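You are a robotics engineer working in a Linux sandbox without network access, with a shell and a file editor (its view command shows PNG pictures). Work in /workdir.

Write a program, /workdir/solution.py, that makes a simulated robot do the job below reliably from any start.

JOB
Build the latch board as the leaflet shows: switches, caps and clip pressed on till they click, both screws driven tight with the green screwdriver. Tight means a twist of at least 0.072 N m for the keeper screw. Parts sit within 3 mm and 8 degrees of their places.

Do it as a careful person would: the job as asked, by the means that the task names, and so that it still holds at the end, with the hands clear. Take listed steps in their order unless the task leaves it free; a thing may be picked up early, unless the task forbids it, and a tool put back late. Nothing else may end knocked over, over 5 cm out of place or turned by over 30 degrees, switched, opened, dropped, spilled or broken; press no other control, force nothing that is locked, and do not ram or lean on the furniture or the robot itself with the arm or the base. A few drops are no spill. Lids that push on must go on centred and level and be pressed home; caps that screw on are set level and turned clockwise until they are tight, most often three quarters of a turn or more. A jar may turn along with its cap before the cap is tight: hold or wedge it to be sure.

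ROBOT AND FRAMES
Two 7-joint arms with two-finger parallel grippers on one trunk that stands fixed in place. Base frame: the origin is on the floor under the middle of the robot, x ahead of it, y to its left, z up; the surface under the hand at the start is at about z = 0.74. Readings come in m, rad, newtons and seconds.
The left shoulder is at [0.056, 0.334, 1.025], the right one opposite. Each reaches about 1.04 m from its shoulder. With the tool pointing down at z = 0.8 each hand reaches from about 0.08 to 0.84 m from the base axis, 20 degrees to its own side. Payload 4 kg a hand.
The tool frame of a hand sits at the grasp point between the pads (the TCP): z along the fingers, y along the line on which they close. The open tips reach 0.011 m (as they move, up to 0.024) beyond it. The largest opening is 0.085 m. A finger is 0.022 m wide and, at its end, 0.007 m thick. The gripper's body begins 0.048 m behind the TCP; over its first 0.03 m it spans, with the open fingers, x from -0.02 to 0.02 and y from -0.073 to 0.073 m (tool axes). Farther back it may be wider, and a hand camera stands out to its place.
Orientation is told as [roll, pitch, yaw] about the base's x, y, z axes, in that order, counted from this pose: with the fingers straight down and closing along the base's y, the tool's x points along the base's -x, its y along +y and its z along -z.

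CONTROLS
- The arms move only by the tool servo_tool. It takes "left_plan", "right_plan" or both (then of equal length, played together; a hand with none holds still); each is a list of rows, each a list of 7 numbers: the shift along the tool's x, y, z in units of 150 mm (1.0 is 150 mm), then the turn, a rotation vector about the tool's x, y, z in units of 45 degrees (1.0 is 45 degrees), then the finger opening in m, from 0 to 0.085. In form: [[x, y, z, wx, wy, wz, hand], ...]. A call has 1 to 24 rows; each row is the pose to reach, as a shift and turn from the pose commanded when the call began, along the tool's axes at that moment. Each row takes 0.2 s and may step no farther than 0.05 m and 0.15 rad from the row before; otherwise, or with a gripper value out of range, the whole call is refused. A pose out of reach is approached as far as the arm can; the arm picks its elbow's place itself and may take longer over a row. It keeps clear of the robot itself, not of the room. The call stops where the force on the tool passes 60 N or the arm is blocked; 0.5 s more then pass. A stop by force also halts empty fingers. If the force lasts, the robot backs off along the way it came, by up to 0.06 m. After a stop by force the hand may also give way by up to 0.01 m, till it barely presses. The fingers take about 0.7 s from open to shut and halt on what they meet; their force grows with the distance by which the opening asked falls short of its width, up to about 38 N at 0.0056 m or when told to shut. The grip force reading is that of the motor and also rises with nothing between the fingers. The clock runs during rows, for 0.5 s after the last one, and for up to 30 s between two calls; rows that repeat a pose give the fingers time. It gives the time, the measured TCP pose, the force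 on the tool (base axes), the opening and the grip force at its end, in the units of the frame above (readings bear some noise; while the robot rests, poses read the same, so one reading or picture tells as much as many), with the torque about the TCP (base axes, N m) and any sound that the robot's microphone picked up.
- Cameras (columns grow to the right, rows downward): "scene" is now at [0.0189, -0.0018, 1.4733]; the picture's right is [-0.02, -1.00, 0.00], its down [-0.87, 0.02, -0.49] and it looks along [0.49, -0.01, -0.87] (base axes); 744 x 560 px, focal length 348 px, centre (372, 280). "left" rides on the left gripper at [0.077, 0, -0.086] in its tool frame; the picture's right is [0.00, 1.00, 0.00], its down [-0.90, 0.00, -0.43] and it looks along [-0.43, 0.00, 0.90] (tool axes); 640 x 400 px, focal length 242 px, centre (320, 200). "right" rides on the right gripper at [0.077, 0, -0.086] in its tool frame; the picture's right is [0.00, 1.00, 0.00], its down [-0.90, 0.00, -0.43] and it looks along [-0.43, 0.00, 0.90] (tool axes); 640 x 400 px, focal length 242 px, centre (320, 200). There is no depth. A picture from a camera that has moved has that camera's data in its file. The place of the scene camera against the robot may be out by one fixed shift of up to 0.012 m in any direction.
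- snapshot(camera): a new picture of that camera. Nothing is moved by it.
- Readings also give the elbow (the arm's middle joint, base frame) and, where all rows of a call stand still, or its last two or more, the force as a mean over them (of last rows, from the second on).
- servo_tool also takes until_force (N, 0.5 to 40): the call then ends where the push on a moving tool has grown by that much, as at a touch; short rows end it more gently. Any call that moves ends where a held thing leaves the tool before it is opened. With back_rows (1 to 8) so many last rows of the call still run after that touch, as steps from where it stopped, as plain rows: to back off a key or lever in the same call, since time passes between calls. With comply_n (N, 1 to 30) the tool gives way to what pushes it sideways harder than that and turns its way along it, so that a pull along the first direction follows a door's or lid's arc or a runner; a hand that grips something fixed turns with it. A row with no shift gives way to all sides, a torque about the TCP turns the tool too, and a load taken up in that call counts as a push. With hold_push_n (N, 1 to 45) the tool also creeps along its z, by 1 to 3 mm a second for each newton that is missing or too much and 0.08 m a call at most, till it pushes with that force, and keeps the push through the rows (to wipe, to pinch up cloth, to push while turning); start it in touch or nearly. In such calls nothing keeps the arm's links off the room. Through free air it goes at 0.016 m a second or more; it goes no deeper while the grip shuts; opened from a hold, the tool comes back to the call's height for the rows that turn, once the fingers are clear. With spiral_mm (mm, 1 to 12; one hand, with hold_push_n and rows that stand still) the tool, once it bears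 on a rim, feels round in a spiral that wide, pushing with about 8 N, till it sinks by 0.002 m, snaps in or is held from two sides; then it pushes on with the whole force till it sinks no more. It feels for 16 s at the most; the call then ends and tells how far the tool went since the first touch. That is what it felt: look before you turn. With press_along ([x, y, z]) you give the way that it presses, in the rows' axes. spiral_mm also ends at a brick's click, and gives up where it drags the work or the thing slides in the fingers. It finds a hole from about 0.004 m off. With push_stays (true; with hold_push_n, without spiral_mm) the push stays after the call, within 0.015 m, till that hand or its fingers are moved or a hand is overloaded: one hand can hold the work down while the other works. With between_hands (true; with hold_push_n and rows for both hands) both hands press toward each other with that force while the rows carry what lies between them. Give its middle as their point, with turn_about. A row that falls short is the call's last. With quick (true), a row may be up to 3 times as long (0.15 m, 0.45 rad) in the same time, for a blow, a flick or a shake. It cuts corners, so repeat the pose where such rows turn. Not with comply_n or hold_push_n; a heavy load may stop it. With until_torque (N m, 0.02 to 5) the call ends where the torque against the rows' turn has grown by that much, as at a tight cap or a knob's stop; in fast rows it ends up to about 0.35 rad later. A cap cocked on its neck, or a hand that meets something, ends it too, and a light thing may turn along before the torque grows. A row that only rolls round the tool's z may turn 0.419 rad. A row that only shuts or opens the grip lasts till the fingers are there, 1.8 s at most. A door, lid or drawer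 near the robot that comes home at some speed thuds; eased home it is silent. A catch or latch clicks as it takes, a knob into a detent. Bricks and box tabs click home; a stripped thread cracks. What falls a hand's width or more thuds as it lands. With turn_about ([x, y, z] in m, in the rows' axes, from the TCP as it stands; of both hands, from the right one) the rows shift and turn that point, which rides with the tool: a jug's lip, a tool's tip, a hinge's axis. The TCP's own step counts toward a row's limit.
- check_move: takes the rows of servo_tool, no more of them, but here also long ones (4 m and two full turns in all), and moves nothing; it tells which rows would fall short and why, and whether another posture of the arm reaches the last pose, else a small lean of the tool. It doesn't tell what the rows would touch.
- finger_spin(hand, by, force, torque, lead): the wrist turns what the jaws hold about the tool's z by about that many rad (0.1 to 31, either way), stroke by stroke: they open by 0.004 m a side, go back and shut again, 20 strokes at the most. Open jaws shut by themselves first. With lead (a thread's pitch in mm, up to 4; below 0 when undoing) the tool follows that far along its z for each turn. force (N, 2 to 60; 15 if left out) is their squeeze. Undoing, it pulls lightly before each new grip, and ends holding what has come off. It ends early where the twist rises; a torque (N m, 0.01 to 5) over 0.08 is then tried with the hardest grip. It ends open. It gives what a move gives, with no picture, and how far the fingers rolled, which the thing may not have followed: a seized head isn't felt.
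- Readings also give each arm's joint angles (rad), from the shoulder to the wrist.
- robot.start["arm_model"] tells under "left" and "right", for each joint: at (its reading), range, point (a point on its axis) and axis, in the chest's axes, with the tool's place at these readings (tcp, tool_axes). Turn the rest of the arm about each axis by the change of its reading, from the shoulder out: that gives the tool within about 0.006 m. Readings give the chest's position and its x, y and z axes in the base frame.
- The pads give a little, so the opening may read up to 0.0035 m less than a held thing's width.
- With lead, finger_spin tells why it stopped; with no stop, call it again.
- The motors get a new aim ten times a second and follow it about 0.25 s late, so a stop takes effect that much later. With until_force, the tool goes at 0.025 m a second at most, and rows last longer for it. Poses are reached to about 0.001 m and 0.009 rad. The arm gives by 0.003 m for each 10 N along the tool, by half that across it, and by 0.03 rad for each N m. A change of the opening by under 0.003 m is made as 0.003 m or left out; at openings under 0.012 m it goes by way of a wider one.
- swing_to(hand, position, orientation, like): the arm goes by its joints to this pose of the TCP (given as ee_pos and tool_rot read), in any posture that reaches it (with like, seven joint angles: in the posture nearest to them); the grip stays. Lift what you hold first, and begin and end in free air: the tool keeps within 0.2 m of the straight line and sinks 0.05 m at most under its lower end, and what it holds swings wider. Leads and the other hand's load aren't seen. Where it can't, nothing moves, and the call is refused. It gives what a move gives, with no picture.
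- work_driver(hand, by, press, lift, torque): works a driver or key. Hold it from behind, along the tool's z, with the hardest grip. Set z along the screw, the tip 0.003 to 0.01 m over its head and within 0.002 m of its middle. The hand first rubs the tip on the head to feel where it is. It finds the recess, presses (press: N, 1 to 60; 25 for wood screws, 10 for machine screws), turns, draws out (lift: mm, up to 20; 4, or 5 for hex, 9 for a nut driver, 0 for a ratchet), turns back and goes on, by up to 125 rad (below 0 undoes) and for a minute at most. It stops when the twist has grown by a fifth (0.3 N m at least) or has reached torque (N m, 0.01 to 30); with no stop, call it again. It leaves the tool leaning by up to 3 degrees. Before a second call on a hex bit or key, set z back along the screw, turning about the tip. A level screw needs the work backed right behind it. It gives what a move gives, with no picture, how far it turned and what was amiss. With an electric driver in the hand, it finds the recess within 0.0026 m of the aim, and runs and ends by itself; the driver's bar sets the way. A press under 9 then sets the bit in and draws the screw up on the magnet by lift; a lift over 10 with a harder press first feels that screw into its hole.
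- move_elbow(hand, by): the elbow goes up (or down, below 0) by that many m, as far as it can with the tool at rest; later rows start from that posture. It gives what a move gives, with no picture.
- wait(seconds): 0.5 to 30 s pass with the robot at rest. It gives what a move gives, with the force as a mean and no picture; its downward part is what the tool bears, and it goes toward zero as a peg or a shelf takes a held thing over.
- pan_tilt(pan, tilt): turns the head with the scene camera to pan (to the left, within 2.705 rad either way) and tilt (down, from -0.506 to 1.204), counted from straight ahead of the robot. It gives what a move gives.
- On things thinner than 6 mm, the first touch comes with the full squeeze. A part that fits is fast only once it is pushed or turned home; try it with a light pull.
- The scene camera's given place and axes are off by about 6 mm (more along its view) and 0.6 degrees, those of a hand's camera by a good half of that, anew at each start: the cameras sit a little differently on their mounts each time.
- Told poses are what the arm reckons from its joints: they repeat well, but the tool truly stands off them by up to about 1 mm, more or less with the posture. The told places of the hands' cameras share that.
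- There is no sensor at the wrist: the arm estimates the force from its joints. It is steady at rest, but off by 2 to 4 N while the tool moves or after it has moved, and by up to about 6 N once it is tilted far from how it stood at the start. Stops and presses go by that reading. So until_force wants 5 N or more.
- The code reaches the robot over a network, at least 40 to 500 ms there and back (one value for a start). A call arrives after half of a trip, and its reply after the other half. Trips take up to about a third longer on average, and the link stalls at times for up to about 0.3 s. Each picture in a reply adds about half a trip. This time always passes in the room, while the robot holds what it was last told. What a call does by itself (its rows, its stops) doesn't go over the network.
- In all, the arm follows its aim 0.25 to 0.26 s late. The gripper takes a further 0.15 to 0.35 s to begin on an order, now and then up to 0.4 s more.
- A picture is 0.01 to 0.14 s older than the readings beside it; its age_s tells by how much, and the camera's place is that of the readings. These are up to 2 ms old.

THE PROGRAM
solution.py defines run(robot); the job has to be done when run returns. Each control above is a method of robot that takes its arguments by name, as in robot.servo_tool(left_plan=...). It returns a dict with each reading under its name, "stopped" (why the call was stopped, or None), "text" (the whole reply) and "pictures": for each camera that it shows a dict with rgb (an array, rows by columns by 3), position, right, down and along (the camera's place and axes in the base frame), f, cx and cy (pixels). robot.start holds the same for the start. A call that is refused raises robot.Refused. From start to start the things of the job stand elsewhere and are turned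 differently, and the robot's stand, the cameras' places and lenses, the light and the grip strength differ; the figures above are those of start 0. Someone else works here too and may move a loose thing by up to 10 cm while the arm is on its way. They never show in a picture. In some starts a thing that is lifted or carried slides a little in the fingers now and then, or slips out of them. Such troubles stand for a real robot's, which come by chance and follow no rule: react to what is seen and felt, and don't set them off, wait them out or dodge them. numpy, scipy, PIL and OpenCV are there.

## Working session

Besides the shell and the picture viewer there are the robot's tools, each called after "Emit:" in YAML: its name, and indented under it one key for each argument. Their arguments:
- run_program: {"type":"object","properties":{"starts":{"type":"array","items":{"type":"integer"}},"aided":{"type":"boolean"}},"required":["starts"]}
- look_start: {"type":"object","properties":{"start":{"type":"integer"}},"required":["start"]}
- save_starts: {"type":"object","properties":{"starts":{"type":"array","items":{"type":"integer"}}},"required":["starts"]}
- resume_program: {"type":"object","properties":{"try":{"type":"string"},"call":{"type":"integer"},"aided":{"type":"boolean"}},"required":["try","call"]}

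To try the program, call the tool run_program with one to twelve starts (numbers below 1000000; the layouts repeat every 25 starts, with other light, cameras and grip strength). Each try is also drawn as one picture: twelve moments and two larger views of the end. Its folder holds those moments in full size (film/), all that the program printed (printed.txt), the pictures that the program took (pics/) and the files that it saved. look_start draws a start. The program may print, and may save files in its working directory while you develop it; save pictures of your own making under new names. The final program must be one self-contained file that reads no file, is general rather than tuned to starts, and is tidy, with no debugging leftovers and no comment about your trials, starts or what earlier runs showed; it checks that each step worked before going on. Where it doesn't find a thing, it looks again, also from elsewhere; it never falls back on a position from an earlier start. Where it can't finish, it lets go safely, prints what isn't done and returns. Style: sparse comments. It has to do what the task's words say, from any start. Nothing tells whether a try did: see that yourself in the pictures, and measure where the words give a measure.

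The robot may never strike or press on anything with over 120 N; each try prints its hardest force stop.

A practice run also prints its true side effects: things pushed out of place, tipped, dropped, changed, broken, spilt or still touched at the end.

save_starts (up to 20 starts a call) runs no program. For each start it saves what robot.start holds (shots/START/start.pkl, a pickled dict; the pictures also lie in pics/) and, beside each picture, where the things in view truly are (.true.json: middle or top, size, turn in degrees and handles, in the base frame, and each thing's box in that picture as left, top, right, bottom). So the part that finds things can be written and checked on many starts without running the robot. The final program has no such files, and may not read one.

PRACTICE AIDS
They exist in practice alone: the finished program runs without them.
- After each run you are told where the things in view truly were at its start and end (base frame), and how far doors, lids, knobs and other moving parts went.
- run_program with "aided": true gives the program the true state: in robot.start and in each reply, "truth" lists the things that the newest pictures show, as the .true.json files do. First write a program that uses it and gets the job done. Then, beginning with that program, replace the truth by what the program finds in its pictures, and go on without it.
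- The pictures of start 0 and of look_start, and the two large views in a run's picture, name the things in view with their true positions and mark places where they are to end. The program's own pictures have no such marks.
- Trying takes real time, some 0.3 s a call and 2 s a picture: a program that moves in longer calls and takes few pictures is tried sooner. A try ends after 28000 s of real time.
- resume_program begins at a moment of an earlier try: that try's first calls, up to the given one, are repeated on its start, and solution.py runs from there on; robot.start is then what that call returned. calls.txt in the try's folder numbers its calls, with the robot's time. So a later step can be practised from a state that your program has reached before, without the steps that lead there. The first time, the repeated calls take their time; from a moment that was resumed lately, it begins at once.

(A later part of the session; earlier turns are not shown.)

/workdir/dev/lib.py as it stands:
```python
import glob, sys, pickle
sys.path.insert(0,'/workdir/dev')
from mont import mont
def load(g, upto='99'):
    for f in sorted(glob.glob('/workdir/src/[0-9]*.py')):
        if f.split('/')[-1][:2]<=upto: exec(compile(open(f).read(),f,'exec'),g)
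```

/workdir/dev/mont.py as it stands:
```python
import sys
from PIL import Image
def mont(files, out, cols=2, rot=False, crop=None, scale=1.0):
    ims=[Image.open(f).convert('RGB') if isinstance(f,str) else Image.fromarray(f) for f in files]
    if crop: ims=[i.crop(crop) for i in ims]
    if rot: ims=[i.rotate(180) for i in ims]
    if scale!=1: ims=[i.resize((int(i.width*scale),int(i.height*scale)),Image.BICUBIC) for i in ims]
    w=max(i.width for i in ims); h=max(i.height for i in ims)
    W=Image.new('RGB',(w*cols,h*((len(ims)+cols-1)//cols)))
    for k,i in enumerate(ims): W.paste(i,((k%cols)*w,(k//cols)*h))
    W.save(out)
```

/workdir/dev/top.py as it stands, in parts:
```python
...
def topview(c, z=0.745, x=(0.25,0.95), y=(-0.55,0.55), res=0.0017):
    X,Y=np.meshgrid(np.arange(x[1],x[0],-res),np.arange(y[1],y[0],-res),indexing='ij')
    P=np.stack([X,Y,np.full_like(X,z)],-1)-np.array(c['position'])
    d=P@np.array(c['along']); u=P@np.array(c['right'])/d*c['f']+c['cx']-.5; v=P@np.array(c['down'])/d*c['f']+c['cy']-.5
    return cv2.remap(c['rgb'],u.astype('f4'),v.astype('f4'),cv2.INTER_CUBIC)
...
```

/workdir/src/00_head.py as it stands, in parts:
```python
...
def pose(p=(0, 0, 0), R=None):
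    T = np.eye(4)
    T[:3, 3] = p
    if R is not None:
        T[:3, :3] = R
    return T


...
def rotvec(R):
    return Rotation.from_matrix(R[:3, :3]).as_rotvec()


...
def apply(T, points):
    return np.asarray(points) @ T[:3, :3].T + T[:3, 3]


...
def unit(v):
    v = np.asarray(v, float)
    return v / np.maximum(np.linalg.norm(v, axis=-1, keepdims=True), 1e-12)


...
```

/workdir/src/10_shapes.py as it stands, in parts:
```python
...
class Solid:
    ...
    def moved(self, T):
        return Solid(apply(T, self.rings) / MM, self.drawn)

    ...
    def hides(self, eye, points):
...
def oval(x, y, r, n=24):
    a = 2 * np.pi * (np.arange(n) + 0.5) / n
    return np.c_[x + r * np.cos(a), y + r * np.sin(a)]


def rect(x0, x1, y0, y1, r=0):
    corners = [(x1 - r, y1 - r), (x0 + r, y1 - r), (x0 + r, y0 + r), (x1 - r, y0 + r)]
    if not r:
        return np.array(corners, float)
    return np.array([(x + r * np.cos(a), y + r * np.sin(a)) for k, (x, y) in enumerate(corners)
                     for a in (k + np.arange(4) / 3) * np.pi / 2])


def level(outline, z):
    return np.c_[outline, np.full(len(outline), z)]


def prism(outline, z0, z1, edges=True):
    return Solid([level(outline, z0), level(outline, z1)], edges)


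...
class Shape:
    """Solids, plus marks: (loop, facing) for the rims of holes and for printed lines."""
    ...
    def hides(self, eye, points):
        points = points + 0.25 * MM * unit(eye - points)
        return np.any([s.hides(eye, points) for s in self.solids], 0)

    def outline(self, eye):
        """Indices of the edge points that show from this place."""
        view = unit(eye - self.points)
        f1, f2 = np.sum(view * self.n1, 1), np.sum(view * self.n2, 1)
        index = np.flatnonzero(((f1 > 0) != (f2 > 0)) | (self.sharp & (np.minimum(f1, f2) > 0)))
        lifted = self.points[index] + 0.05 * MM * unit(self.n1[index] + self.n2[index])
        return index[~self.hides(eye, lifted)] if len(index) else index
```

View /tmp/a.png

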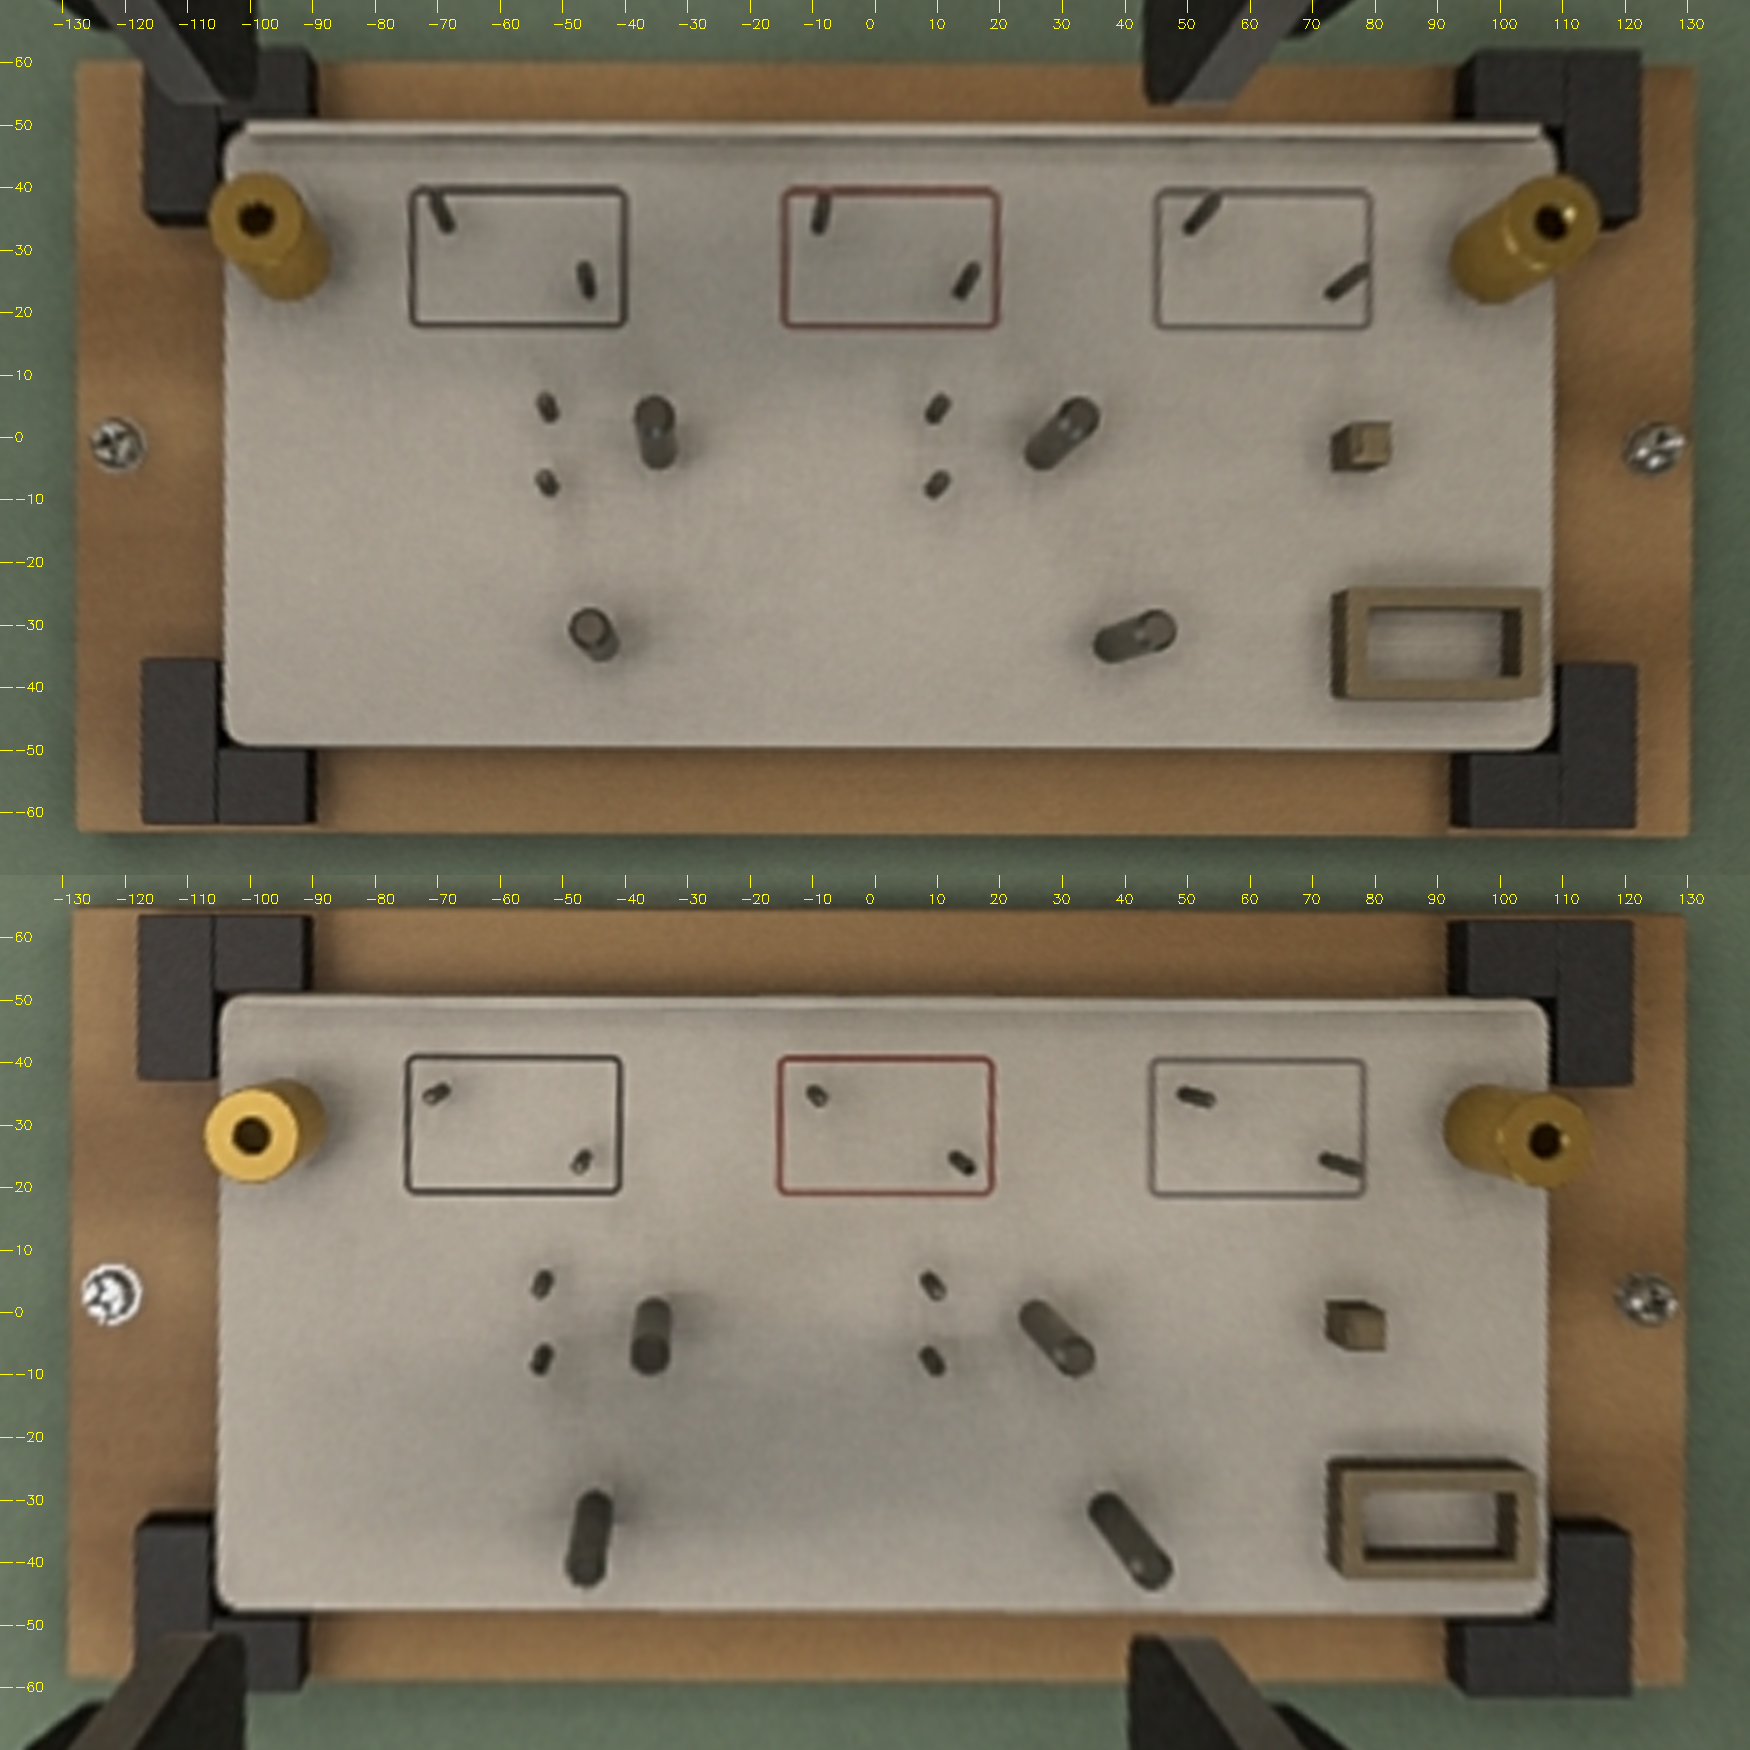

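```bash
cd /workdir; cat > src/20_fit.py <<'EOF'


# ---------------------------------------------------------------- pictures and model fitting

class View:
    """A picture with its camera's pose. `blind` masks the pixels that the robot covers."""

    def __init__(self, picture, mount=np.eye(4)):
        axes = np.array([picture[k] for k in ("right", "down", "along")], float).T
        self.told = pose(picture["position"], Rotation.from_matrix(axes).as_matrix())
        self.T = self.told @ mount
        self.f, self.centre = picture["f"], np.array([picture["cx"], picture["cy"]]) - 0.5
        self.rgb = np.asarray(picture["rgb"], np.float32)[..., :3]
        self.blind = np.zeros(self.rgb.shape[:2], np.uint8)
        smooth = cv2.GaussianBlur(self.rgb, (0, 0), 0.6)
        self.slopes = [cv2.Sobel(smooth, -1, *d, ksize=3, scale=1 / 8) for d in ((1, 0), (0, 1))]
        self.grain = max(float(np.median(np.linalg.norm(self.slopes[0], axis=2))), 0.3)

    @property
    def eye(self):
        return self.T[:3, 3]

    def pixels(self, points):
        local = apply(inv(self.T), points)
        return local[..., :2] / np.maximum(local[..., 2:], 0.005) * self.f + self.centre

    def ground(self, uv, z):
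        uv = np.asarray(uv, float)
        rays = np.concatenate([(uv - self.centre) / self.f, np.ones_like(uv[..., :1])], -1) @ self.T[:3, :3].T
        return self.eye + rays * (z - self.eye[2]) / np.minimum(rays[..., 2:], -1e-3)

    def shows(self, uv):
        h, w = self.blind.shape
        u, v = np.rint(np.clip(uv[..., 0], 0, w - 1)).astype(int), np.rint(np.clip(uv[..., 1], 0, h - 1)).astype(int)
        return (u > 1) & (u < w - 2) & (v > 1) & (v < h - 2) & (self.blind[v, u] == 0)

    def cover(self, shape, T, canvas=None, value=1):
        """Paints the shape's silhouette."""
        canvas = np.zeros(self.blind.shape, np.uint8) if canvas is None else canvas
        for solid in shape.solids:
            uv = np.clip(self.pixels(apply(T, solid.corners)), -4000, 4000)
            cv2.fillConvexPoly(canvas, cv2.convexHull(np.rint(uv * 16).astype(np.int32)), value, cv2.LINE_8, 4)
        return canvas

    def edge_near(self, uv, normal, reach):
        """How far along each normal the nearest clear edge lies, and how clear it is (0 to 1)."""
        steps = np.arange(-reach - 0.5, reach + 0.75, 0.5)
        at = (uv[:, None] + steps[:, None] * normal[:, None]).astype(np.float32)
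        gx, gy = (cv2.remap(s, at[..., 0], at[..., 1], cv2.INTER_LINEAR) for s in self.slopes)
        nx, ny = normal[:, 0, None, None], normal[:, 1, None, None]
        across, aslant = np.linalg.norm(gx * nx + gy * ny, axis=2), np.linalg.norm(gx * ny - gy * nx, axis=2)
        left, mid, right = across[:, :-2], across[:, 1:-1], across[:, 2:]
        clear = np.clip(mid - aslant[:, 1:-1] - 1.5 * self.grain, 0, None)
        clear = clear / (clear + 4 * self.grain) * ((mid >= left) & (mid > right))
        k = np.arange(len(uv)), np.argmax(clear * np.exp(-0.5 * (steps[1:-1] / reach) ** 2), 1)
        fine = 0.25 * (right[k] - left[k]) / np.maximum(2 * mid[k] - left[k] - right[k], 1e-6)
        return steps[1:-1][k[1]] + np.clip(fine, -0.5, 0.5), clear[k]


def visible_edges(shape, T, view, others=()):
    index = shape.outline(apply(inv(T), view.eye))
    points = apply(T, shape.points[index])
    keep = view.shows(view.pixels(points))
    for other, where in others:
        if keep.any():
            keep[keep] = ~other.hides(apply(inv(where), view.eye), apply(inv(where), points[keep]))
    return index[keep]


def edge_terms(shape, T, view, index, reach):
    """Misfit (px) and weight of each edge point, and how a shift of the point changes the misfit."""
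    points = apply(T, shape.points[index])
    uv = view.pixels(points)
    way = view.pixels(points + 0.1 * MM * shape.along[index] @ T[:3, :3].T) - uv
    normal = unit(way[:, ::-1] * [1, -1])
    offset, clear = view.edge_near(uv, normal, reach)
    depth = (points - view.eye) @ view.T[:3, 2]
    pull = np.c_[normal * view.f, -np.sum(normal * (uv - view.centre), 1)] / depth[:, None] @ view.T[:3, :3].T
    return points, offset, clear, pull, np.minimum(np.linalg.norm(way, axis=1) * 10, 2)


def fit(shape, T, views, slack, axes=np.eye(3), others=(), reaches=(6, 4, 3, 2, 1.5, 1.5), about=None):
    """Moves a shape till its edges lie on those in the views.

    slack: how far it may go along (m) and turn about (rad) the given axes. Returns the pose and the
    share of its edges that were found.
    """
    start, state, found = T, np.zeros(6), 0.0
    about = apply(T, shape.corners.mean(0)) if about is None else about
    for k, reach in enumerate(reaches):
        if k % 2 == 0:
            shown = [visible_edges(shape, T, view, others) for view in views]
        terms = [edge_terms(shape, T, view, index, reach) for view, index in zip(views, shown) if len(index)]
        if not terms:
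            return start, 0.0
        points, offset, clear, pull, length = (np.concatenate(t) for t in zip(*terms))
        J = np.c_[pull @ axes, np.cross(points - about, pull) @ axes] * slack
        step = np.zeros(6)
        for _ in range(4):
            weight = clear * length / (1 + ((offset - J @ step) / (0.3 * reach)) ** 2) ** 2
            step = np.linalg.solve((J.T * weight) @ J + np.eye(6), (J.T * weight) @ offset - state)
        state += step
        shift, spin = axes @ (state * slack)[:3], axes @ (state * slack)[3:]
        T = pose(about + shift, rot(spin)) @ pose(-about) @ start
        found = float(np.average(clear * np.exp(-0.5 * ((offset - J @ step) / 0.7) ** 2), weights=length))
    return T, found


def slack(shift, turn_deg):
    return np.r_[np.broadcast_to(shift, 3) * MM, np.broadcast_to(turn_deg, 3) * DEG]
EOF
cat > dev/dimfit.py <<'EOF'
from lib import *
load(globals(),'20')
from scipy.spatial import cKDTree
from scipy.optimize import least_squares
np.set_printoptions(precision=3,suppress=True,linewidth=200)
def overlay(view, items, box=None, s=4, gamma=0.8):
    im=(np.clip(view.rgb/255,0,1)**gamma*255).astype('u1')
    pts=[view.pixels(apply(T,sh.points[visible_edges(sh,T,view)])) for sh,T in items]
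    if box is None:
        a=np.vstack(pts); box=(max(0,int(a[:,0].min())-10),max(0,int(a[:,1].min())-10),int(a[:,0].max())+10,int(a[:,1].max())+10)
    im=cv2.resize(im[box[1]:box[3],box[0]:box[2]],None,fx=s,fy=s,interpolation=cv2.INTER_CUBIC)
    for p in pts:
        for u,v in (p+0.5-box[:2])*s:
            if 0<=v<im.shape[0] and 0<=u<im.shape[1]: cv2.circle(im,(int(u),int(v)),0 if s<4 else 1,(0,255,255),-1)
    return im
def dimfit(make, P, free, views, Ts, rounds=(3,2,1.5,1.5), sl=slack(3,1), prior=3.0):
    """make(P)->Shape; each view has its own pose"""
    Ts=list(Ts); P=dict(P); P0=dict(P)
    for reach in rounds:
        sh=make(P); A=[];b=[];W=[];meas=[]
        for i,v in enumerate(views):
            idx=visible_edges(sh,Ts[i],v)
            pts,off,cl,pull,ln=edge_terms(sh,Ts[i],v,idx,reach)
            meas.append((idx,pts,off,cl*ln,pull))
        D=[]
        for k in free:
            Q=dict(P); Q[k]+=0.05; s2=make(Q)
            f=lambda s:np.c_[s.points*1000,s.along*3,(s.n1+s.n2)*1.5]
            d,j=cKDTree(f(s2)).query(f(sh))
            dv=s2.points[j]-sh.points; dv-=sh.along*np.sum(dv*sh.along,1)[:,None]
            dv[np.linalg.norm(dv,axis=1)>0.00015]=0
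            D.append(dv/0.05)
        n=len(free); m=n+6*len(views)
        for i,(idx,pts,off,w,pull) in enumerate(meas):
            J=np.zeros((len(idx),m))
            for a in range(n): J[:,a]=np.sum(pull*(D[a][idx]@Ts[i][:3,:3].T),1)
            J[:,n+6*i:n+6*i+6]=np.c_[pull,np.cross(pts-Ts[i][:3,3],pull)]*sl
            A.append(J);b.append(off);W.append(w)
        A=np.vstack(A);b=np.concatenate(b);W=np.concatenate(W); x=np.zeros(m)
        reg=np.r_[np.full(n,1/prior**2),np.ones(m-n)]
        for _ in range(5):
            w=W/(1+((b-A@x)/(0.35*reach))**2)**2
            H=(A.T*w)@A+np.diag(reg); x=np.linalg.solve(H,(A.T*w)@b)
        for a,k in enumerate(free): P[k]+=x[a]
        for i in range(len(views)):
            d=x[n+6*i:n+6*i+6]*sl; Ts[i]=pose(Ts[i][:3,3]+d[:3],rot(d[3:])@Ts[i][:3,:3])
        r=b-A@x; print('reach',reach,'rms',np.sqrt(np.average(r**2,weights=w)).round(3),'mad',np.median(abs(r[W>.3])).round(3))
    sd=np.sqrt(np.diag(np.linalg.inv(H)))*0.4
    print(' '.join(f'{k}={P[k]:.2f}({sd[a]:.2f})' for a,k in enumerate(free)))
    return P,Ts
EOF
cat > dev/fit_board.py <<'EOF'
from dimfit import *
o=pickle.load(open('/workdir/runs/003_start0/e2.pkl','rb'))
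P=dict(bx=105,by=48,br=4,s0=-59,s1=0,s2=59,sy=29,px=11.1,py=5.15,pr=1.4,ph=7,ox=17,oy=11,ow=0.6,tx=95,ty=29,tr=6.5,th=11,thr=2.6,
 l0=-36,l1=25,ly=-2,lr=3,lh=16,g0=-53,g1=8,gy=-2,gd=6,gr=1.4,gh=5,d0=-45,d1=36,dy=-32,dr=3,dh=16,cx=74,cy=-2,cw=3,ch=6,kx=86.5,ky=-32.5,ka=15,kb=8.5,kw=3,kh=5,lip=2,liph=3,
 fx=129,fy=61,fz=-4,ax=118.5,ay=61,ai=90,aj=35,ah=3)
def make(P):
    g=type('G',(),P)
    S=[prism(rect(-g.bx,g.bx,-g.by,g.by,g.br),-3,0)]; M=[]
    for x in (g.s0,g.s1,g.s2):
        S+=[prism(oval(x+s*g.px,g.sy-s*g.py,g.pr,16),0,g.ph) for s in (-1,1)]
        M+=[(level(rect(x-g.ox-w,x+g.ox+w,g.sy-g.oy-w,g.sy+g.oy+w,1.5+w),0.01),EZ) for w in (-g.ow,g.ow)]
    for s in (-1,1):
        S.append(prism(oval(s*g.tx,g.ty,g.tr),0,g.th)); M.append((level(oval(s*g.tx,g.ty,g.thr,16),g.th),EZ))
    S+=[prism(oval(x,g.ly,g.lr),0,g.lh) for x in (g.l0,g.l1)]
    S+=[prism(oval(x,g.gy+s*g.gd,g.gr,16),0,g.gh) for x in (g.g0,g.g1) for s in (-1,1)]
    S+=[prism(oval(x,g.dy,g.dr),0,g.dh) for x in (g.d0,g.d1)]
    S.append(box(g.cx-g.cw,g.cx+g.cw,g.cy-g.cw,g.cy+g.cw,0,g.ch))
    x0,x1,y0,y1=g.kx-g.ka,g.kx+g.ka,g.ky-g.kb,g.ky+g.kb
    S+=[box(x0,x1,y0,y0+g.kw,0,g.kh),box(x0,x1,y1-g.kw,y1,0,g.kh),box(x0,x0+g.kw,y0+g.kw,y1-g.kw,0,g.kh),box(x1-g.kw,x1,y0+g.kw,y1-g.kw,0,g.kh)]
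    S.append(box(-101,101,g.by-g.lip,g.by,0,g.liph))
    return Shape(S,M)
if __name__=='__main__':
    ks=[k for k,e in enumerate(o) if e['tag']=='board']
    views=[View(o[k]['pic']) for k in ks]
    for v in views: v.blind[235:]=1
    T0=pose([0.645,0.07,0.749],rot([0,0,-np.pi/2]))
    sh=make(P); print(len(sh.points))
    Ts=[]
    for v in views:
        T,f=fit(sh,T0,[v],slack(3,1)); Ts.append(T); print(T[:3,3]*1000,rotvec(T@inv(T0))/DEG,f)
    free=[k for k in P if k not in('br','bx','fx','fy','fz','ax','ay','ai','aj','ah')]
    P,Ts=dimfit(make,P,free,views,Ts,rounds=(4,3,2,2,1.5,1.5))
    for k,T in zip(ks,Ts): print(o[k]['arm'],T[:3,3]*1000,rotvec(T@inv(T0))/DEG)
    pickle.dump((P,ks,Ts),open('/tmp/board.pkl','wb'))
    mont([overlay(views[i],[(make(P),Ts[i])],s=4) for i in (5,7)],'/tmp/a.png',1)
EOF
cd dev; time python3 fit_board.py
```

```text
6584
[643.479  68.46  750.082] [-0.072 -1.022 -0.17 ] 0.6483281505510717
[645.666  67.433 751.058] [ 0.092 -0.7   -0.255] 0.6219634278521002
[645.944  69.005 749.563] [ 0.143 -0.576 -0.243] 0.5130655039792023
[644.919  70.665 750.949] [-0.012 -0.437 -0.264] 0.6140615814223617
[644.667  70.265 750.975] [-0.157 -0.722 -0.17 ] 0.6393113116418158
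[645.904  68.056 749.761] [ 1.152  0.112 -0.199] 0.4359832380261045
[645.789  67.135 749.192] [ 0.207  2.234 -0.151] 0.5379772444000761
[643.337  68.623 750.065] [-0.365 -0.018 -0.152] 0.5546565099430681
[646.371  69.404 748.243] [ 0.59  -1.924  0.177] 0.3468462315249778
[644.365  68.768 749.239] [ 0.047 -1.989 -0.138] 0.3857332306289698
[644.9    71.089 748.153] [-0.834 -2.415 -0.194] 0.38094657551220074
reach 4 rms 0.516 mad 0.393
reach 3 rms 0.345 mad 0.244
reach 2 rms 0.243 mad 0.197
reach 2 rms 0.245 mad 0.203
reach 1.5 rms 0.204 mad 0.188
reach 1.5 rms 0.202 mad 0.181
by=47.80(0.01) s0=-58.45(0.01) s1=0.26(0.02) s2=58.95(0.02) sy=29.10(0.01) px=11.28(0.01) py=5.16(0.01) pr=1.25(0.01) ph=6.32(0.04) ox=16.71(0.01) oy=10.60(0.00) ow=0.71(0.00) tx=95.00(0.02) ty=29.18(0.01) tr=6.93(0.01) th=11.02(0.03) thr=2.76(0.02) l0=-36.27(0.02) l1=24.47(0.03) ly=-1.11(0.01) lr=2.93(0.01) lh=14.87(0.04) g0=-53.44(0.02) g1=7.35(0.02) gy=-1.18(0.01) gd=5.87(0.01) gr=1.41(0.01) gh=4.31(0.05) d0=-45.34(0.02) d1=35.62(0.03) dy=-31.50(0.01) dr=2.93(0.01) dh=15.09(0.05) cx=73.01(0.04) cy=-1.19(0.02) cw=3.06(0.02) ch=4.90(0.05) kx=85.36(0.03) ky=-31.58(0.01) ka=15.06(0.02) kb=8.58(0.01) kw=3.24(0.02) kh=3.82(0.02) lip=0.02(0.01) liph=0.39(0.02)
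left [643.262  68.408 750.148] [-0.096 -1.103 -0.182]
left [645.152  67.47  750.299] [ 0.086 -0.973 -0.219]
left [646.039  69.158 749.842] [-0.042 -0.222 -0.221]
left [644.416  70.784 750.282] [-0.081 -0.663 -0.267]
left [644.156  70.169 750.377] [-0.044 -1.005 -0.186]
left [646.136  68.377 750.289] [-0.007 -0.194 -0.172]
left [645.123  66.629 750.573] [ 0.019 -0.798 -0.177]
left [643.052  68.289 750.295] [-0.05  -0.56  -0.179]
right [645.827  69.441 747.732] [ 0.302 -0.698 -0.17 ]
right [643.359  68.502 747.937] [ 0.021 -3.275 -0.128]
right [643.67   71.74  747.839] [-1.168 -1.167 -0.275]
real	0m22.444s
user	0m23.097s
sys	0m0.392s
```

View /tmp/a.png

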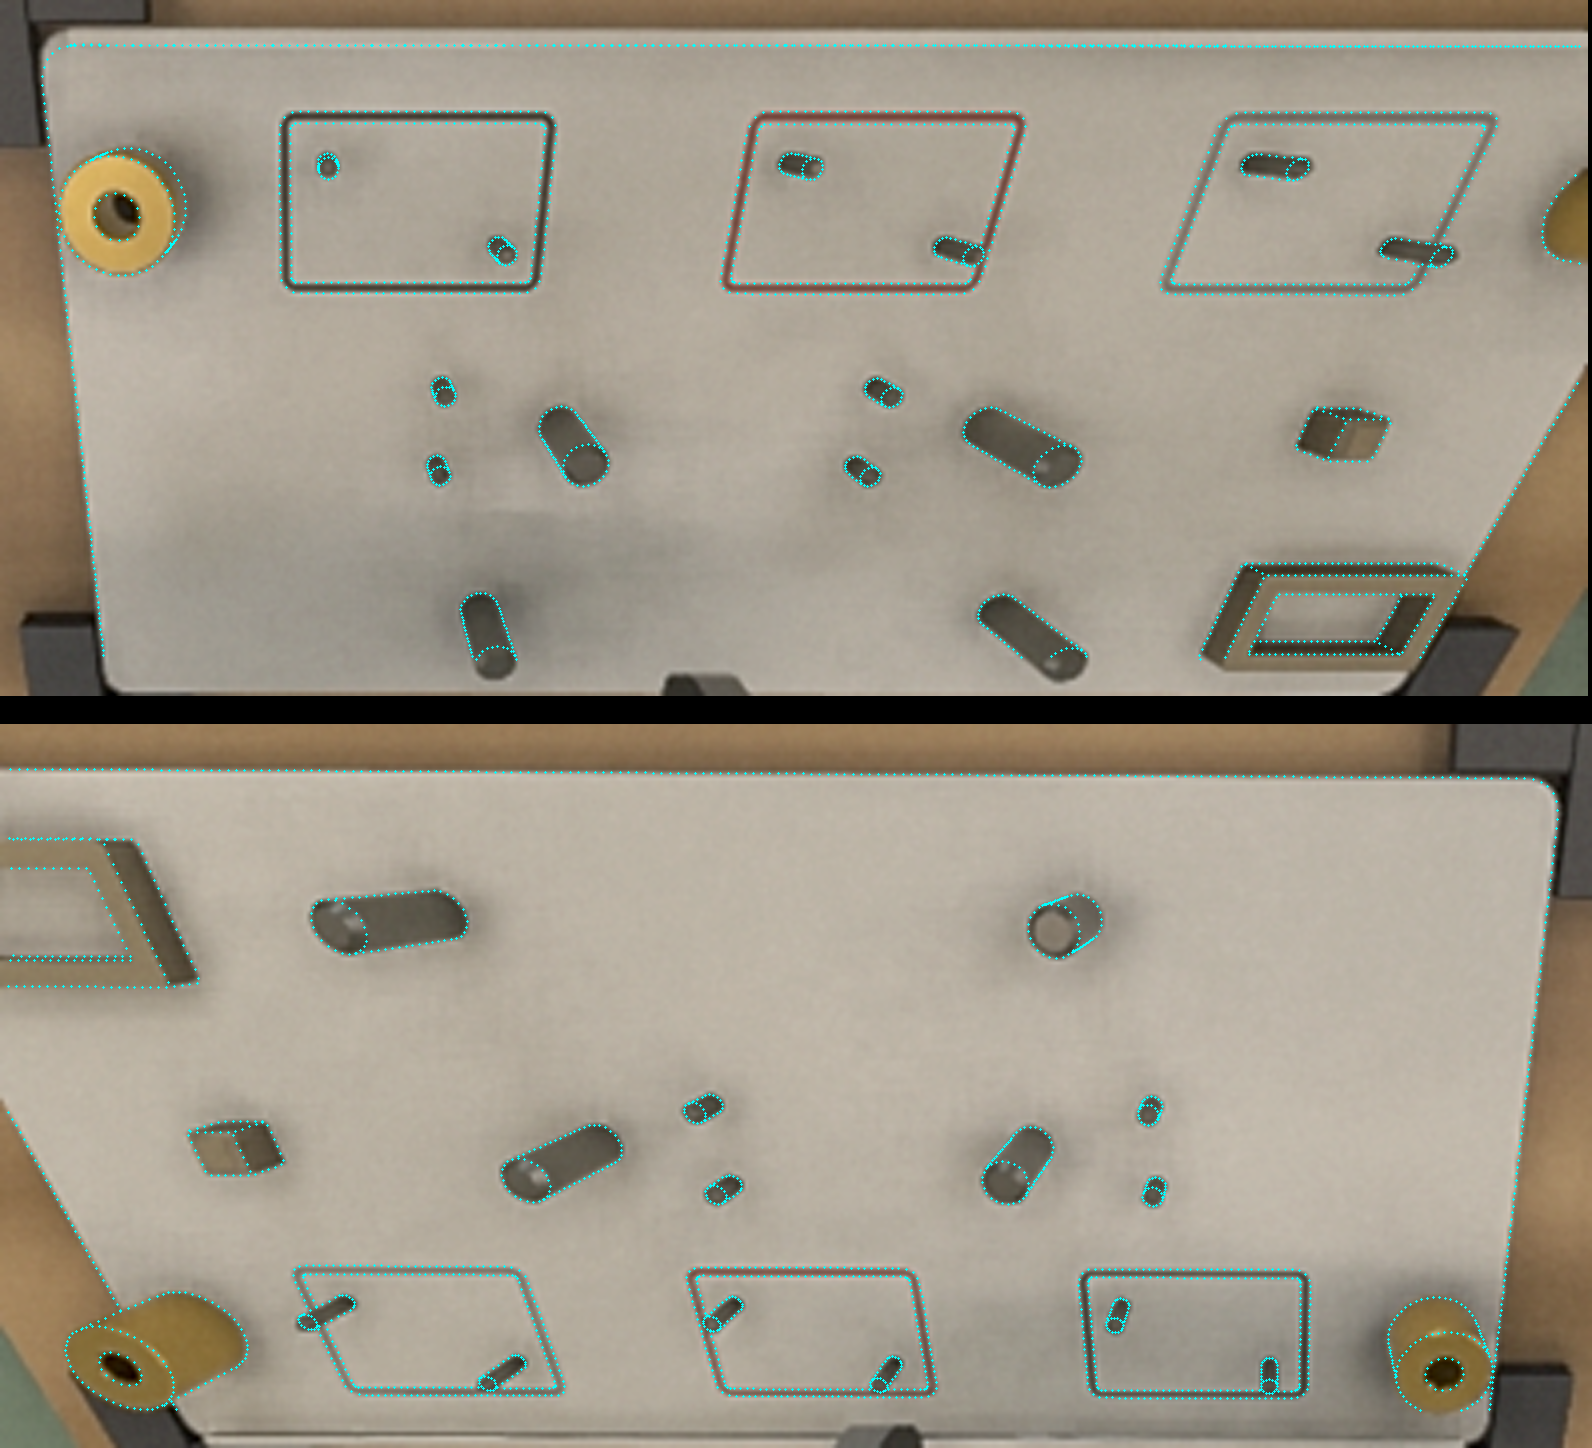

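```bash
cd /workdir/dev; sed -i 's/rect(-g.bx,g.bx,-g.by,g.by,g.br)/rect(-g.bx,g.bx,-g.by,g.by2,g.br)/; s/box(-101,101,g.by-g.lip,g.by,0,g.liph)/box(-101,101,g.by2-g.lip,g.by2,0,g.liph)/' fit_board.py
python3 - <<'EOF'
import re
s=open('fit_board.py').read()
s=s.replace("def make(P):","""P.update(by=47.8,by2=49,s0=-58.45,s1=0.26,s2=58.95,sy=29.1,px=11.2,py=5.16,pr=1.25,ph=6.8,ox=16.7,oy=10.6,ow=0.7,ty=29.18,tr=6.93,thr=2.76,l0=-36.27,l1=24.47,ly=-1.11,lr=2.93,lh=14.9,g0=-53.44,g1=7.35,gy=-1.18,gd=5.87,gh=4.3,d0=-45.34,d1=35.62,dy=-31.5,dr=2.93,dh=15,cx=73,cy=-1.19,ch=4.9,kx=85.36,ky=-31.58,kw=3.2,kh=3.8,lip=2,liph=2)
def make(P):""",1)
s=s.replace("T,f=fit(sh,T0,[v],slack(3,1));","T,f=fit(sh,T0,[v],slack(3,0.1),reaches=(8,6,4,3,2,2));T,f=fit(sh,T,[v],slack(3,0.3),reaches=(3,2,2));")
s=s.replace("('br','bx','fx'","('br','by','bx','fx'").replace("rounds=(4,3,2,2,1.5,1.5))","rounds=(3,2,2,1.5,1.5),sl=slack(3,0.3))")
open('fit_board.py','w').write(s)
EOF
python3 fit_board.py; cat > he.py <<'EOF'
from dimfit import *
o=pickle.load(open('/workdir/runs/003_start0/e2.pkl','rb'))
P,ks,Ts=pickle.load(open('/tmp/board.pkl','rb'))
V=[View(o[k]['pic']) for k in ks][:8]
def X(x): return pose(x[:3]*MM,rot(x[3:6]*DEG))
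B0=pose([0.645,0.07,0.75],rot([0,0,-np.pi/2]))
def res(x):
    r=[]
    for v,T in zip(V,Ts):
        C=inv(v.told)@T; C[:3,3]*=x[12]
        E=inv(B0@X(x[6:12]))@v.told@X(x[:6])@C
        r+=[*E[:3,3]/MM/0.2,*rotvec(E)/DEG/0.1]
    return np.r_[r,x[:3]/3,x[3:6]/.4,x[9:11]/0.05]
s=least_squares(res,np.r_[np.zeros(12),1]); print(s.x); print(s.fun[:48].reshape(-1,6)*([.2]*3+[.1]*3)); print(np.sqrt(np.diag(np.linalg.inv(s.jac.T@s.jac))))
EOF
python3 he.py
```

```text
6388
[643.267  68.401 750.044] [-0.091 -0.713 -0.191] 0.7563042529199983
[645.178  67.502 750.141] [ 0.19  -0.633 -0.217] 0.7659922269634961
[646.285  69.192 750.079] [ 0.015 -0.125 -0.256] 0.7456536192104943
[644.428  70.784 750.269] [-0.176 -0.409 -0.263] 0.7586838250054787
[644.094  70.125 750.306] [-0.15  -0.527 -0.263] 0.761393277116656
[646.368  68.509 750.588] [ 0.114 -0.124 -0.242] 0.6989223508870848
[645.153  66.679 750.33 ] [ 0.091 -0.514 -0.147] 0.7902944476186778
[643.047  68.294 750.295] [-0.05  -0.567 -0.186] 0.7848754006661423
[649.102  68.959 746.144] [ 0.213  0.012 -0.068] 0.7295969113795773
[644.109  68.647 748.16 ] [-0.062 -0.912 -0.16 ] 0.438352618424779
[642.905  73.07  745.841] [-0.892 -0.157  0.081] 0.6373070892539104
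reach 3 rms 0.283 mad 0.183
reach 2 rms 0.225 mad 0.185
reach 2 rms 0.222 mad 0.174
reach 1.5 rms 0.194 mad 0.166
reach 1.5 rms 0.194 mad 0.166
s0=-58.47(0.01) s1=0.27(0.01) s2=58.97(0.02) sy=29.10(0.01) px=11.27(0.01) py=5.16(0.01) pr=1.23(0.01) ph=6.36(0.04) ox=16.71(0.01) oy=10.61(0.00) ow=0.72(0.00) tx=95.07(0.01) ty=29.17(0.02) tr=6.91(0.01) th=11.02(0.03) thr=2.75(0.02) l0=-36.27(0.02) l1=24.51(0.02) ly=-1.14(0.01) lr=2.95(0.01) lh=14.80(0.04) g0=-53.46(0.02) g1=7.32(0.02) gy=-1.20(0.01) gd=5.87(0.01) gr=1.40(0.01) gh=4.41(0.04) d0=-45.34(0.02) d1=35.67(0.02) dy=-31.52(0.01) dr=2.94(0.01) dh=15.02(0.04) cx=73.02(0.03) cy=-1.19(0.02) cw=3.07(0.02) ch=4.87(0.05) kx=85.17(0.02) ky=-31.53(0.01) ka=15.00(0.02) kb=8.55(0.01) kw=3.15(0.02) kh=3.95(0.02) lip=1.58(0.01) liph=0.53(0.03) by2=49.44(0.01)
left [643.269  68.4   750.167] [-0.102 -0.964 -0.183]
left [645.168  67.499 750.199] [ 0.111 -0.804 -0.22 ]
left [646.061  69.153 749.837] [-0.045 -0.15  -0.213]
left [644.426  70.77  750.262] [-0.146 -0.518 -0.26 ]
left [644.118  70.127 750.327] [-0.099 -0.799 -0.233]
left [646.141  68.364 750.285] [ 0.003 -0.136 -0.19 ]
left [645.148  66.63  750.469] [ 0.052 -0.64  -0.172]
left [643.062  68.282 750.306] [-0.046 -0.498 -0.18 ]
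right [649.1    68.966 746.216] [ 0.162 -0.105 -0.1  ]
right [643.418  68.636 747.777] [ 0.036 -2.934 -0.132]
right [642.733  73.494 744.616] [-0.431 -0.415 -0.145]
[ 0.111  2.133  1.708  0.171  0.096 -0.124  0.675 -0.177  1.346  0.376 -0.022 -0.053  0.987]
[[ 0.188  0.012  0.087  0.417 -0.045  0.024]
 [-0.061  0.089  0.185  0.394 -0.036 -0.012]
 [ 0.118 -0.133 -0.217 -0.054 -0.056 -0.007]
 [-0.365  0.046  0.093  0.176  0.048 -0.055]
 [-0.066 -0.193 -0.267  0.456  0.096 -0.028]
 [ 0.321 -0.158 -0.064 -0.068 -0.009  0.015]
 [ 0.063  0.218  0.294  0.232 -0.095  0.037]
 [-0.198  0.12  -0.112 -0.049  0.009  0.026]]
[0.182 1.294 2.687 0.033 0.08  0.158 0.162 0.169 3.019 0.029 0.029 0.177 0.003]
```

```bash
cd /workdir/dev; cat >> dimfit.py <<'EOF'

def X6(P,k): return pose(np.array([P[k+a] for a in 'xyz'])*MM, rot(np.array([P[k+a] for a in 'uvw'])*DEG))
def add6(P,S,k,st,sr,init=(0,)*6):
    for a,s,v in zip('xyzuvw',np.r_[np.broadcast_to(st,3),np.broadcast_to(sr,3)],init):
        P[k+a]=v
        if s>0: S[k+a]=s
def bundle(makers, place, P, S, rounds=(3,2,1.5,1.5), show=None):
    """makers: name->(fn(P), [dims]); place(P)->[(view,name,T in view's world)]; S: name->prior sigma"""
    P=dict(P); P0=dict(P); free=list(S); sg=np.array([S[k] for k in free])
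    for reach in rounds:
        sh={n:m(P) for n,(m,d) in makers.items()}; pl=place(P); meas=[]
        for v,n,T in pl:
            idx=visible_edges(sh[n],T,v); meas.append((idx,*edge_terms(sh[n],T,v,idx,reach)))
        A=[np.zeros((len(m[0]),len(free))) for m in meas]
        f=lambda s:np.c_[s.points*1000,s.along*3,(s.n1+s.n2)*1.5]
        for a,k in enumerate(free):
            Q=dict(P); Q[k]+=0.05; D={}
            for n,(m,d) in makers.items():
                if k in d:
                    s2=m(Q); j=cKDTree(f(s2)).query(f(sh[n]))[1]
                    dv=s2.points[j]-sh[n].points; dv-=sh[n].along*np.sum(dv*sh[n].along,1)[:,None]
                    dv[np.linalg.norm(dv,axis=1)>0.00015]=0; D[n]=dv
            for i,((v,n,T),(_,_,T2)) in enumerate(zip(pl,place(Q))):
                idx,pts,off,cl,pull,ln=meas[i]
                if n in D or not np.array_equal(T,T2):
                    A[i][:,a]=np.sum(pull*(apply(T2,sh[n].points[idx]+(D[n][idx] if n in D else 0))-pts),1)/0.05
        A=np.vstack(A); b=np.concatenate([m[2] for m in meas]); W=np.concatenate([m[3]*m[5] for m in meas]); x=np.zeros(len(free))
        cur=np.array([P[k]-P0[k] for k in free])
        for _ in range(5):
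            w=W/(1+((b-A@x)/(0.35*reach))**2)**2
            H=(A.T*w)@A+np.diag(1/sg**2); x=np.linalg.solve(H,(A.T*w)@b-cur/sg**2)
        for a,k in enumerate(free): P[k]+=x[a]
        r=b-A@x; print('reach',reach,'rms',np.sqrt(np.average(r**2,weights=w)).round(3),'mad',np.median(abs(r[W>.3])).round(3),end='; ')
    sd=np.sqrt(np.diag(np.linalg.inv(H)))
    print('\n'+' '.join(f'{k}={P[k]:.2f}' + (f'({sd[a]:.1f})' if sd[a]>0.15 else '') for a,k in enumerate(free) if not k.startswith('_')))
    return P
CAM0=pose([0.0766,0,-0.0861],np.array([[0,1,0],[-np.cos(0.4445),0,-np.sin(0.4445)],[-np.sin(0.4445),0,np.cos(0.4445)]]).T)
def tipz(w): return 11.0+np.sqrt(57.5**2-(w/2-5.7)**2)-44.0
EOF
cat > fit_fing.py <<'EOF'
from dimfit import *
o=pickle.load(open('/workdir/runs/003_start0/e2.pkl','rb'))
s=pickle.load(open('/workdir/shots/0/start.pkl','rb'))
for i in range(12):
    s=pickle.load(open(f'/workdir/shots/{i}/start.pkl','rb'))
    for a in ('left','right'):
        R=Rotation.from_euler('xyz',s[a+'_tool_rot']).as_matrix()@np.diag([-1,1,-1]); C=inv(pose(s[a+'_ee_pos'],R))@View(s['pictures'][a]).told
        print(C[:3,3]*1000,np.arcsin(-C[0,2]).round(4),end=' ')
print()
ks=[k for k,e in enumerate(o) if e['tag']=='fing']
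V={k:View(o[k]['pic']) for k in ks}
P=dict(a=11,t=7.5,L=37.5,sil=1.5,dy=0,dz=0,r=1.5)
def pad(P,sg):
    g=type('G',(),P)
    R=pose(R=np.array([[1,0,0],[0,0,-1],[0,1,0]]))
    y0,y1=sorted((0,-sg*g.t))
    return Shape([prism(rect(-g.a,g.a,-g.L,0),y0,y1).moved(R)],gap=0.5)
mk={'p':(lambda P:pad(P,1),['t','L','a']),'m':(lambda P:pad(P,-1),['t','L','a'])}
S=dict(t=1,L=1)
add6(P,S,'left',3,.25); add6(P,S,'right',3,.25)
def place(P):
    out=[]
    for k in ks:
        w=o[k]['w']*1000; tool=V[k].told@inv(X6(P,o[k]['arm'])@CAM0)
        out+=[(V[k],n,tool@pose(np.array([0,sg*(w/2+P['dy']),tipz(w)+P['dz']])*MM)) for n,sg in (('p',1),('m',-1))]
    return out
P=bundle(mk,place,P,S,rounds=(6,5,4,3,2,1.5,1.5))
pl=place(P)
mont([overlay(V[ks[i]],[(mk[n][0](P),T) for v,n,T in pl[2*i:2*i+2]],box=b,s=7,gamma=0.5) for i,b in ((0,(150,225,250,335)),(4,(270,215,370,325)),(8,(230,215,330,325)),(6,(380,225,480,335)))],'/tmp/a.png',2)
EOF
python3 fit_fing.py
```

```text
[ 76.128  -0.32  -86.452] 0.4458 [ 76.     -0.057 -85.801] 0.4457 [ 76.1  -0.4 -87. ] 0.4458 [ 75.729  -0.3   -85.752] 0.4443 [ 76.499   0.753 -86.6  ] 0.4454 [ 76.3   0.9 -85.6] 0.4444 [ 77.6  -0.1 -86.7] 0.4458 [ 77.729  -0.028 -85.756] 0.4446 [ 76.028  -0.348 -86.352] 0.4447 [ 75.728  -0.3   -86.052] 0.4451 [ 77.7  -0.8 -86.9] 0.4459 [ 77.5  -0.9 -85.8] 0.4445 [ 75.7    -0.287 -86.7  ] 0.4449 [ 75.529  -0.028 -85.751] 0.4437 [ 77.426  -0.755 -86.555] 0.4451 [ 77.2  -1.1 -85.4] 0.445 [ 76.632  -0.728 -86.12 ] 0.4454 [ 76.7  -1.  -85.5] 0.4457 [ 76.6   1.  -86.7] 0.4445 [ 76.899   0.877 -85.7  ] 0.4443 [ 77.327   0.574 -86.754] 0.4436 [ 77.329   0.628 -85.756] 0.4441 [ 76.301  -0.447 -86.4  ] 0.4454 [ 76.101  -0.476 -85.901] 0.4453 
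reach 6 rms 0.966 mad 1.114; reach 5 rms 0.785 mad 0.854; reach 4 rms 0.663 mad 0.758; reach 3 rms 0.488 mad 0.543; reach 2 rms 0.341 mad 0.407; reach 1.5 rms 0.274 mad 0.368; reach 1.5 rms 0.276 mad 0.366; 
t=6.62 L=33.79 leftx=-2.34 lefty=0.20 leftz=5.29 leftu=-0.03 leftv=0.16 leftw=-0.11 rightx=2.23 righty=2.06 rightz=2.64 rightu=-0.33 rightv=0.46 rightw=-0.21
```

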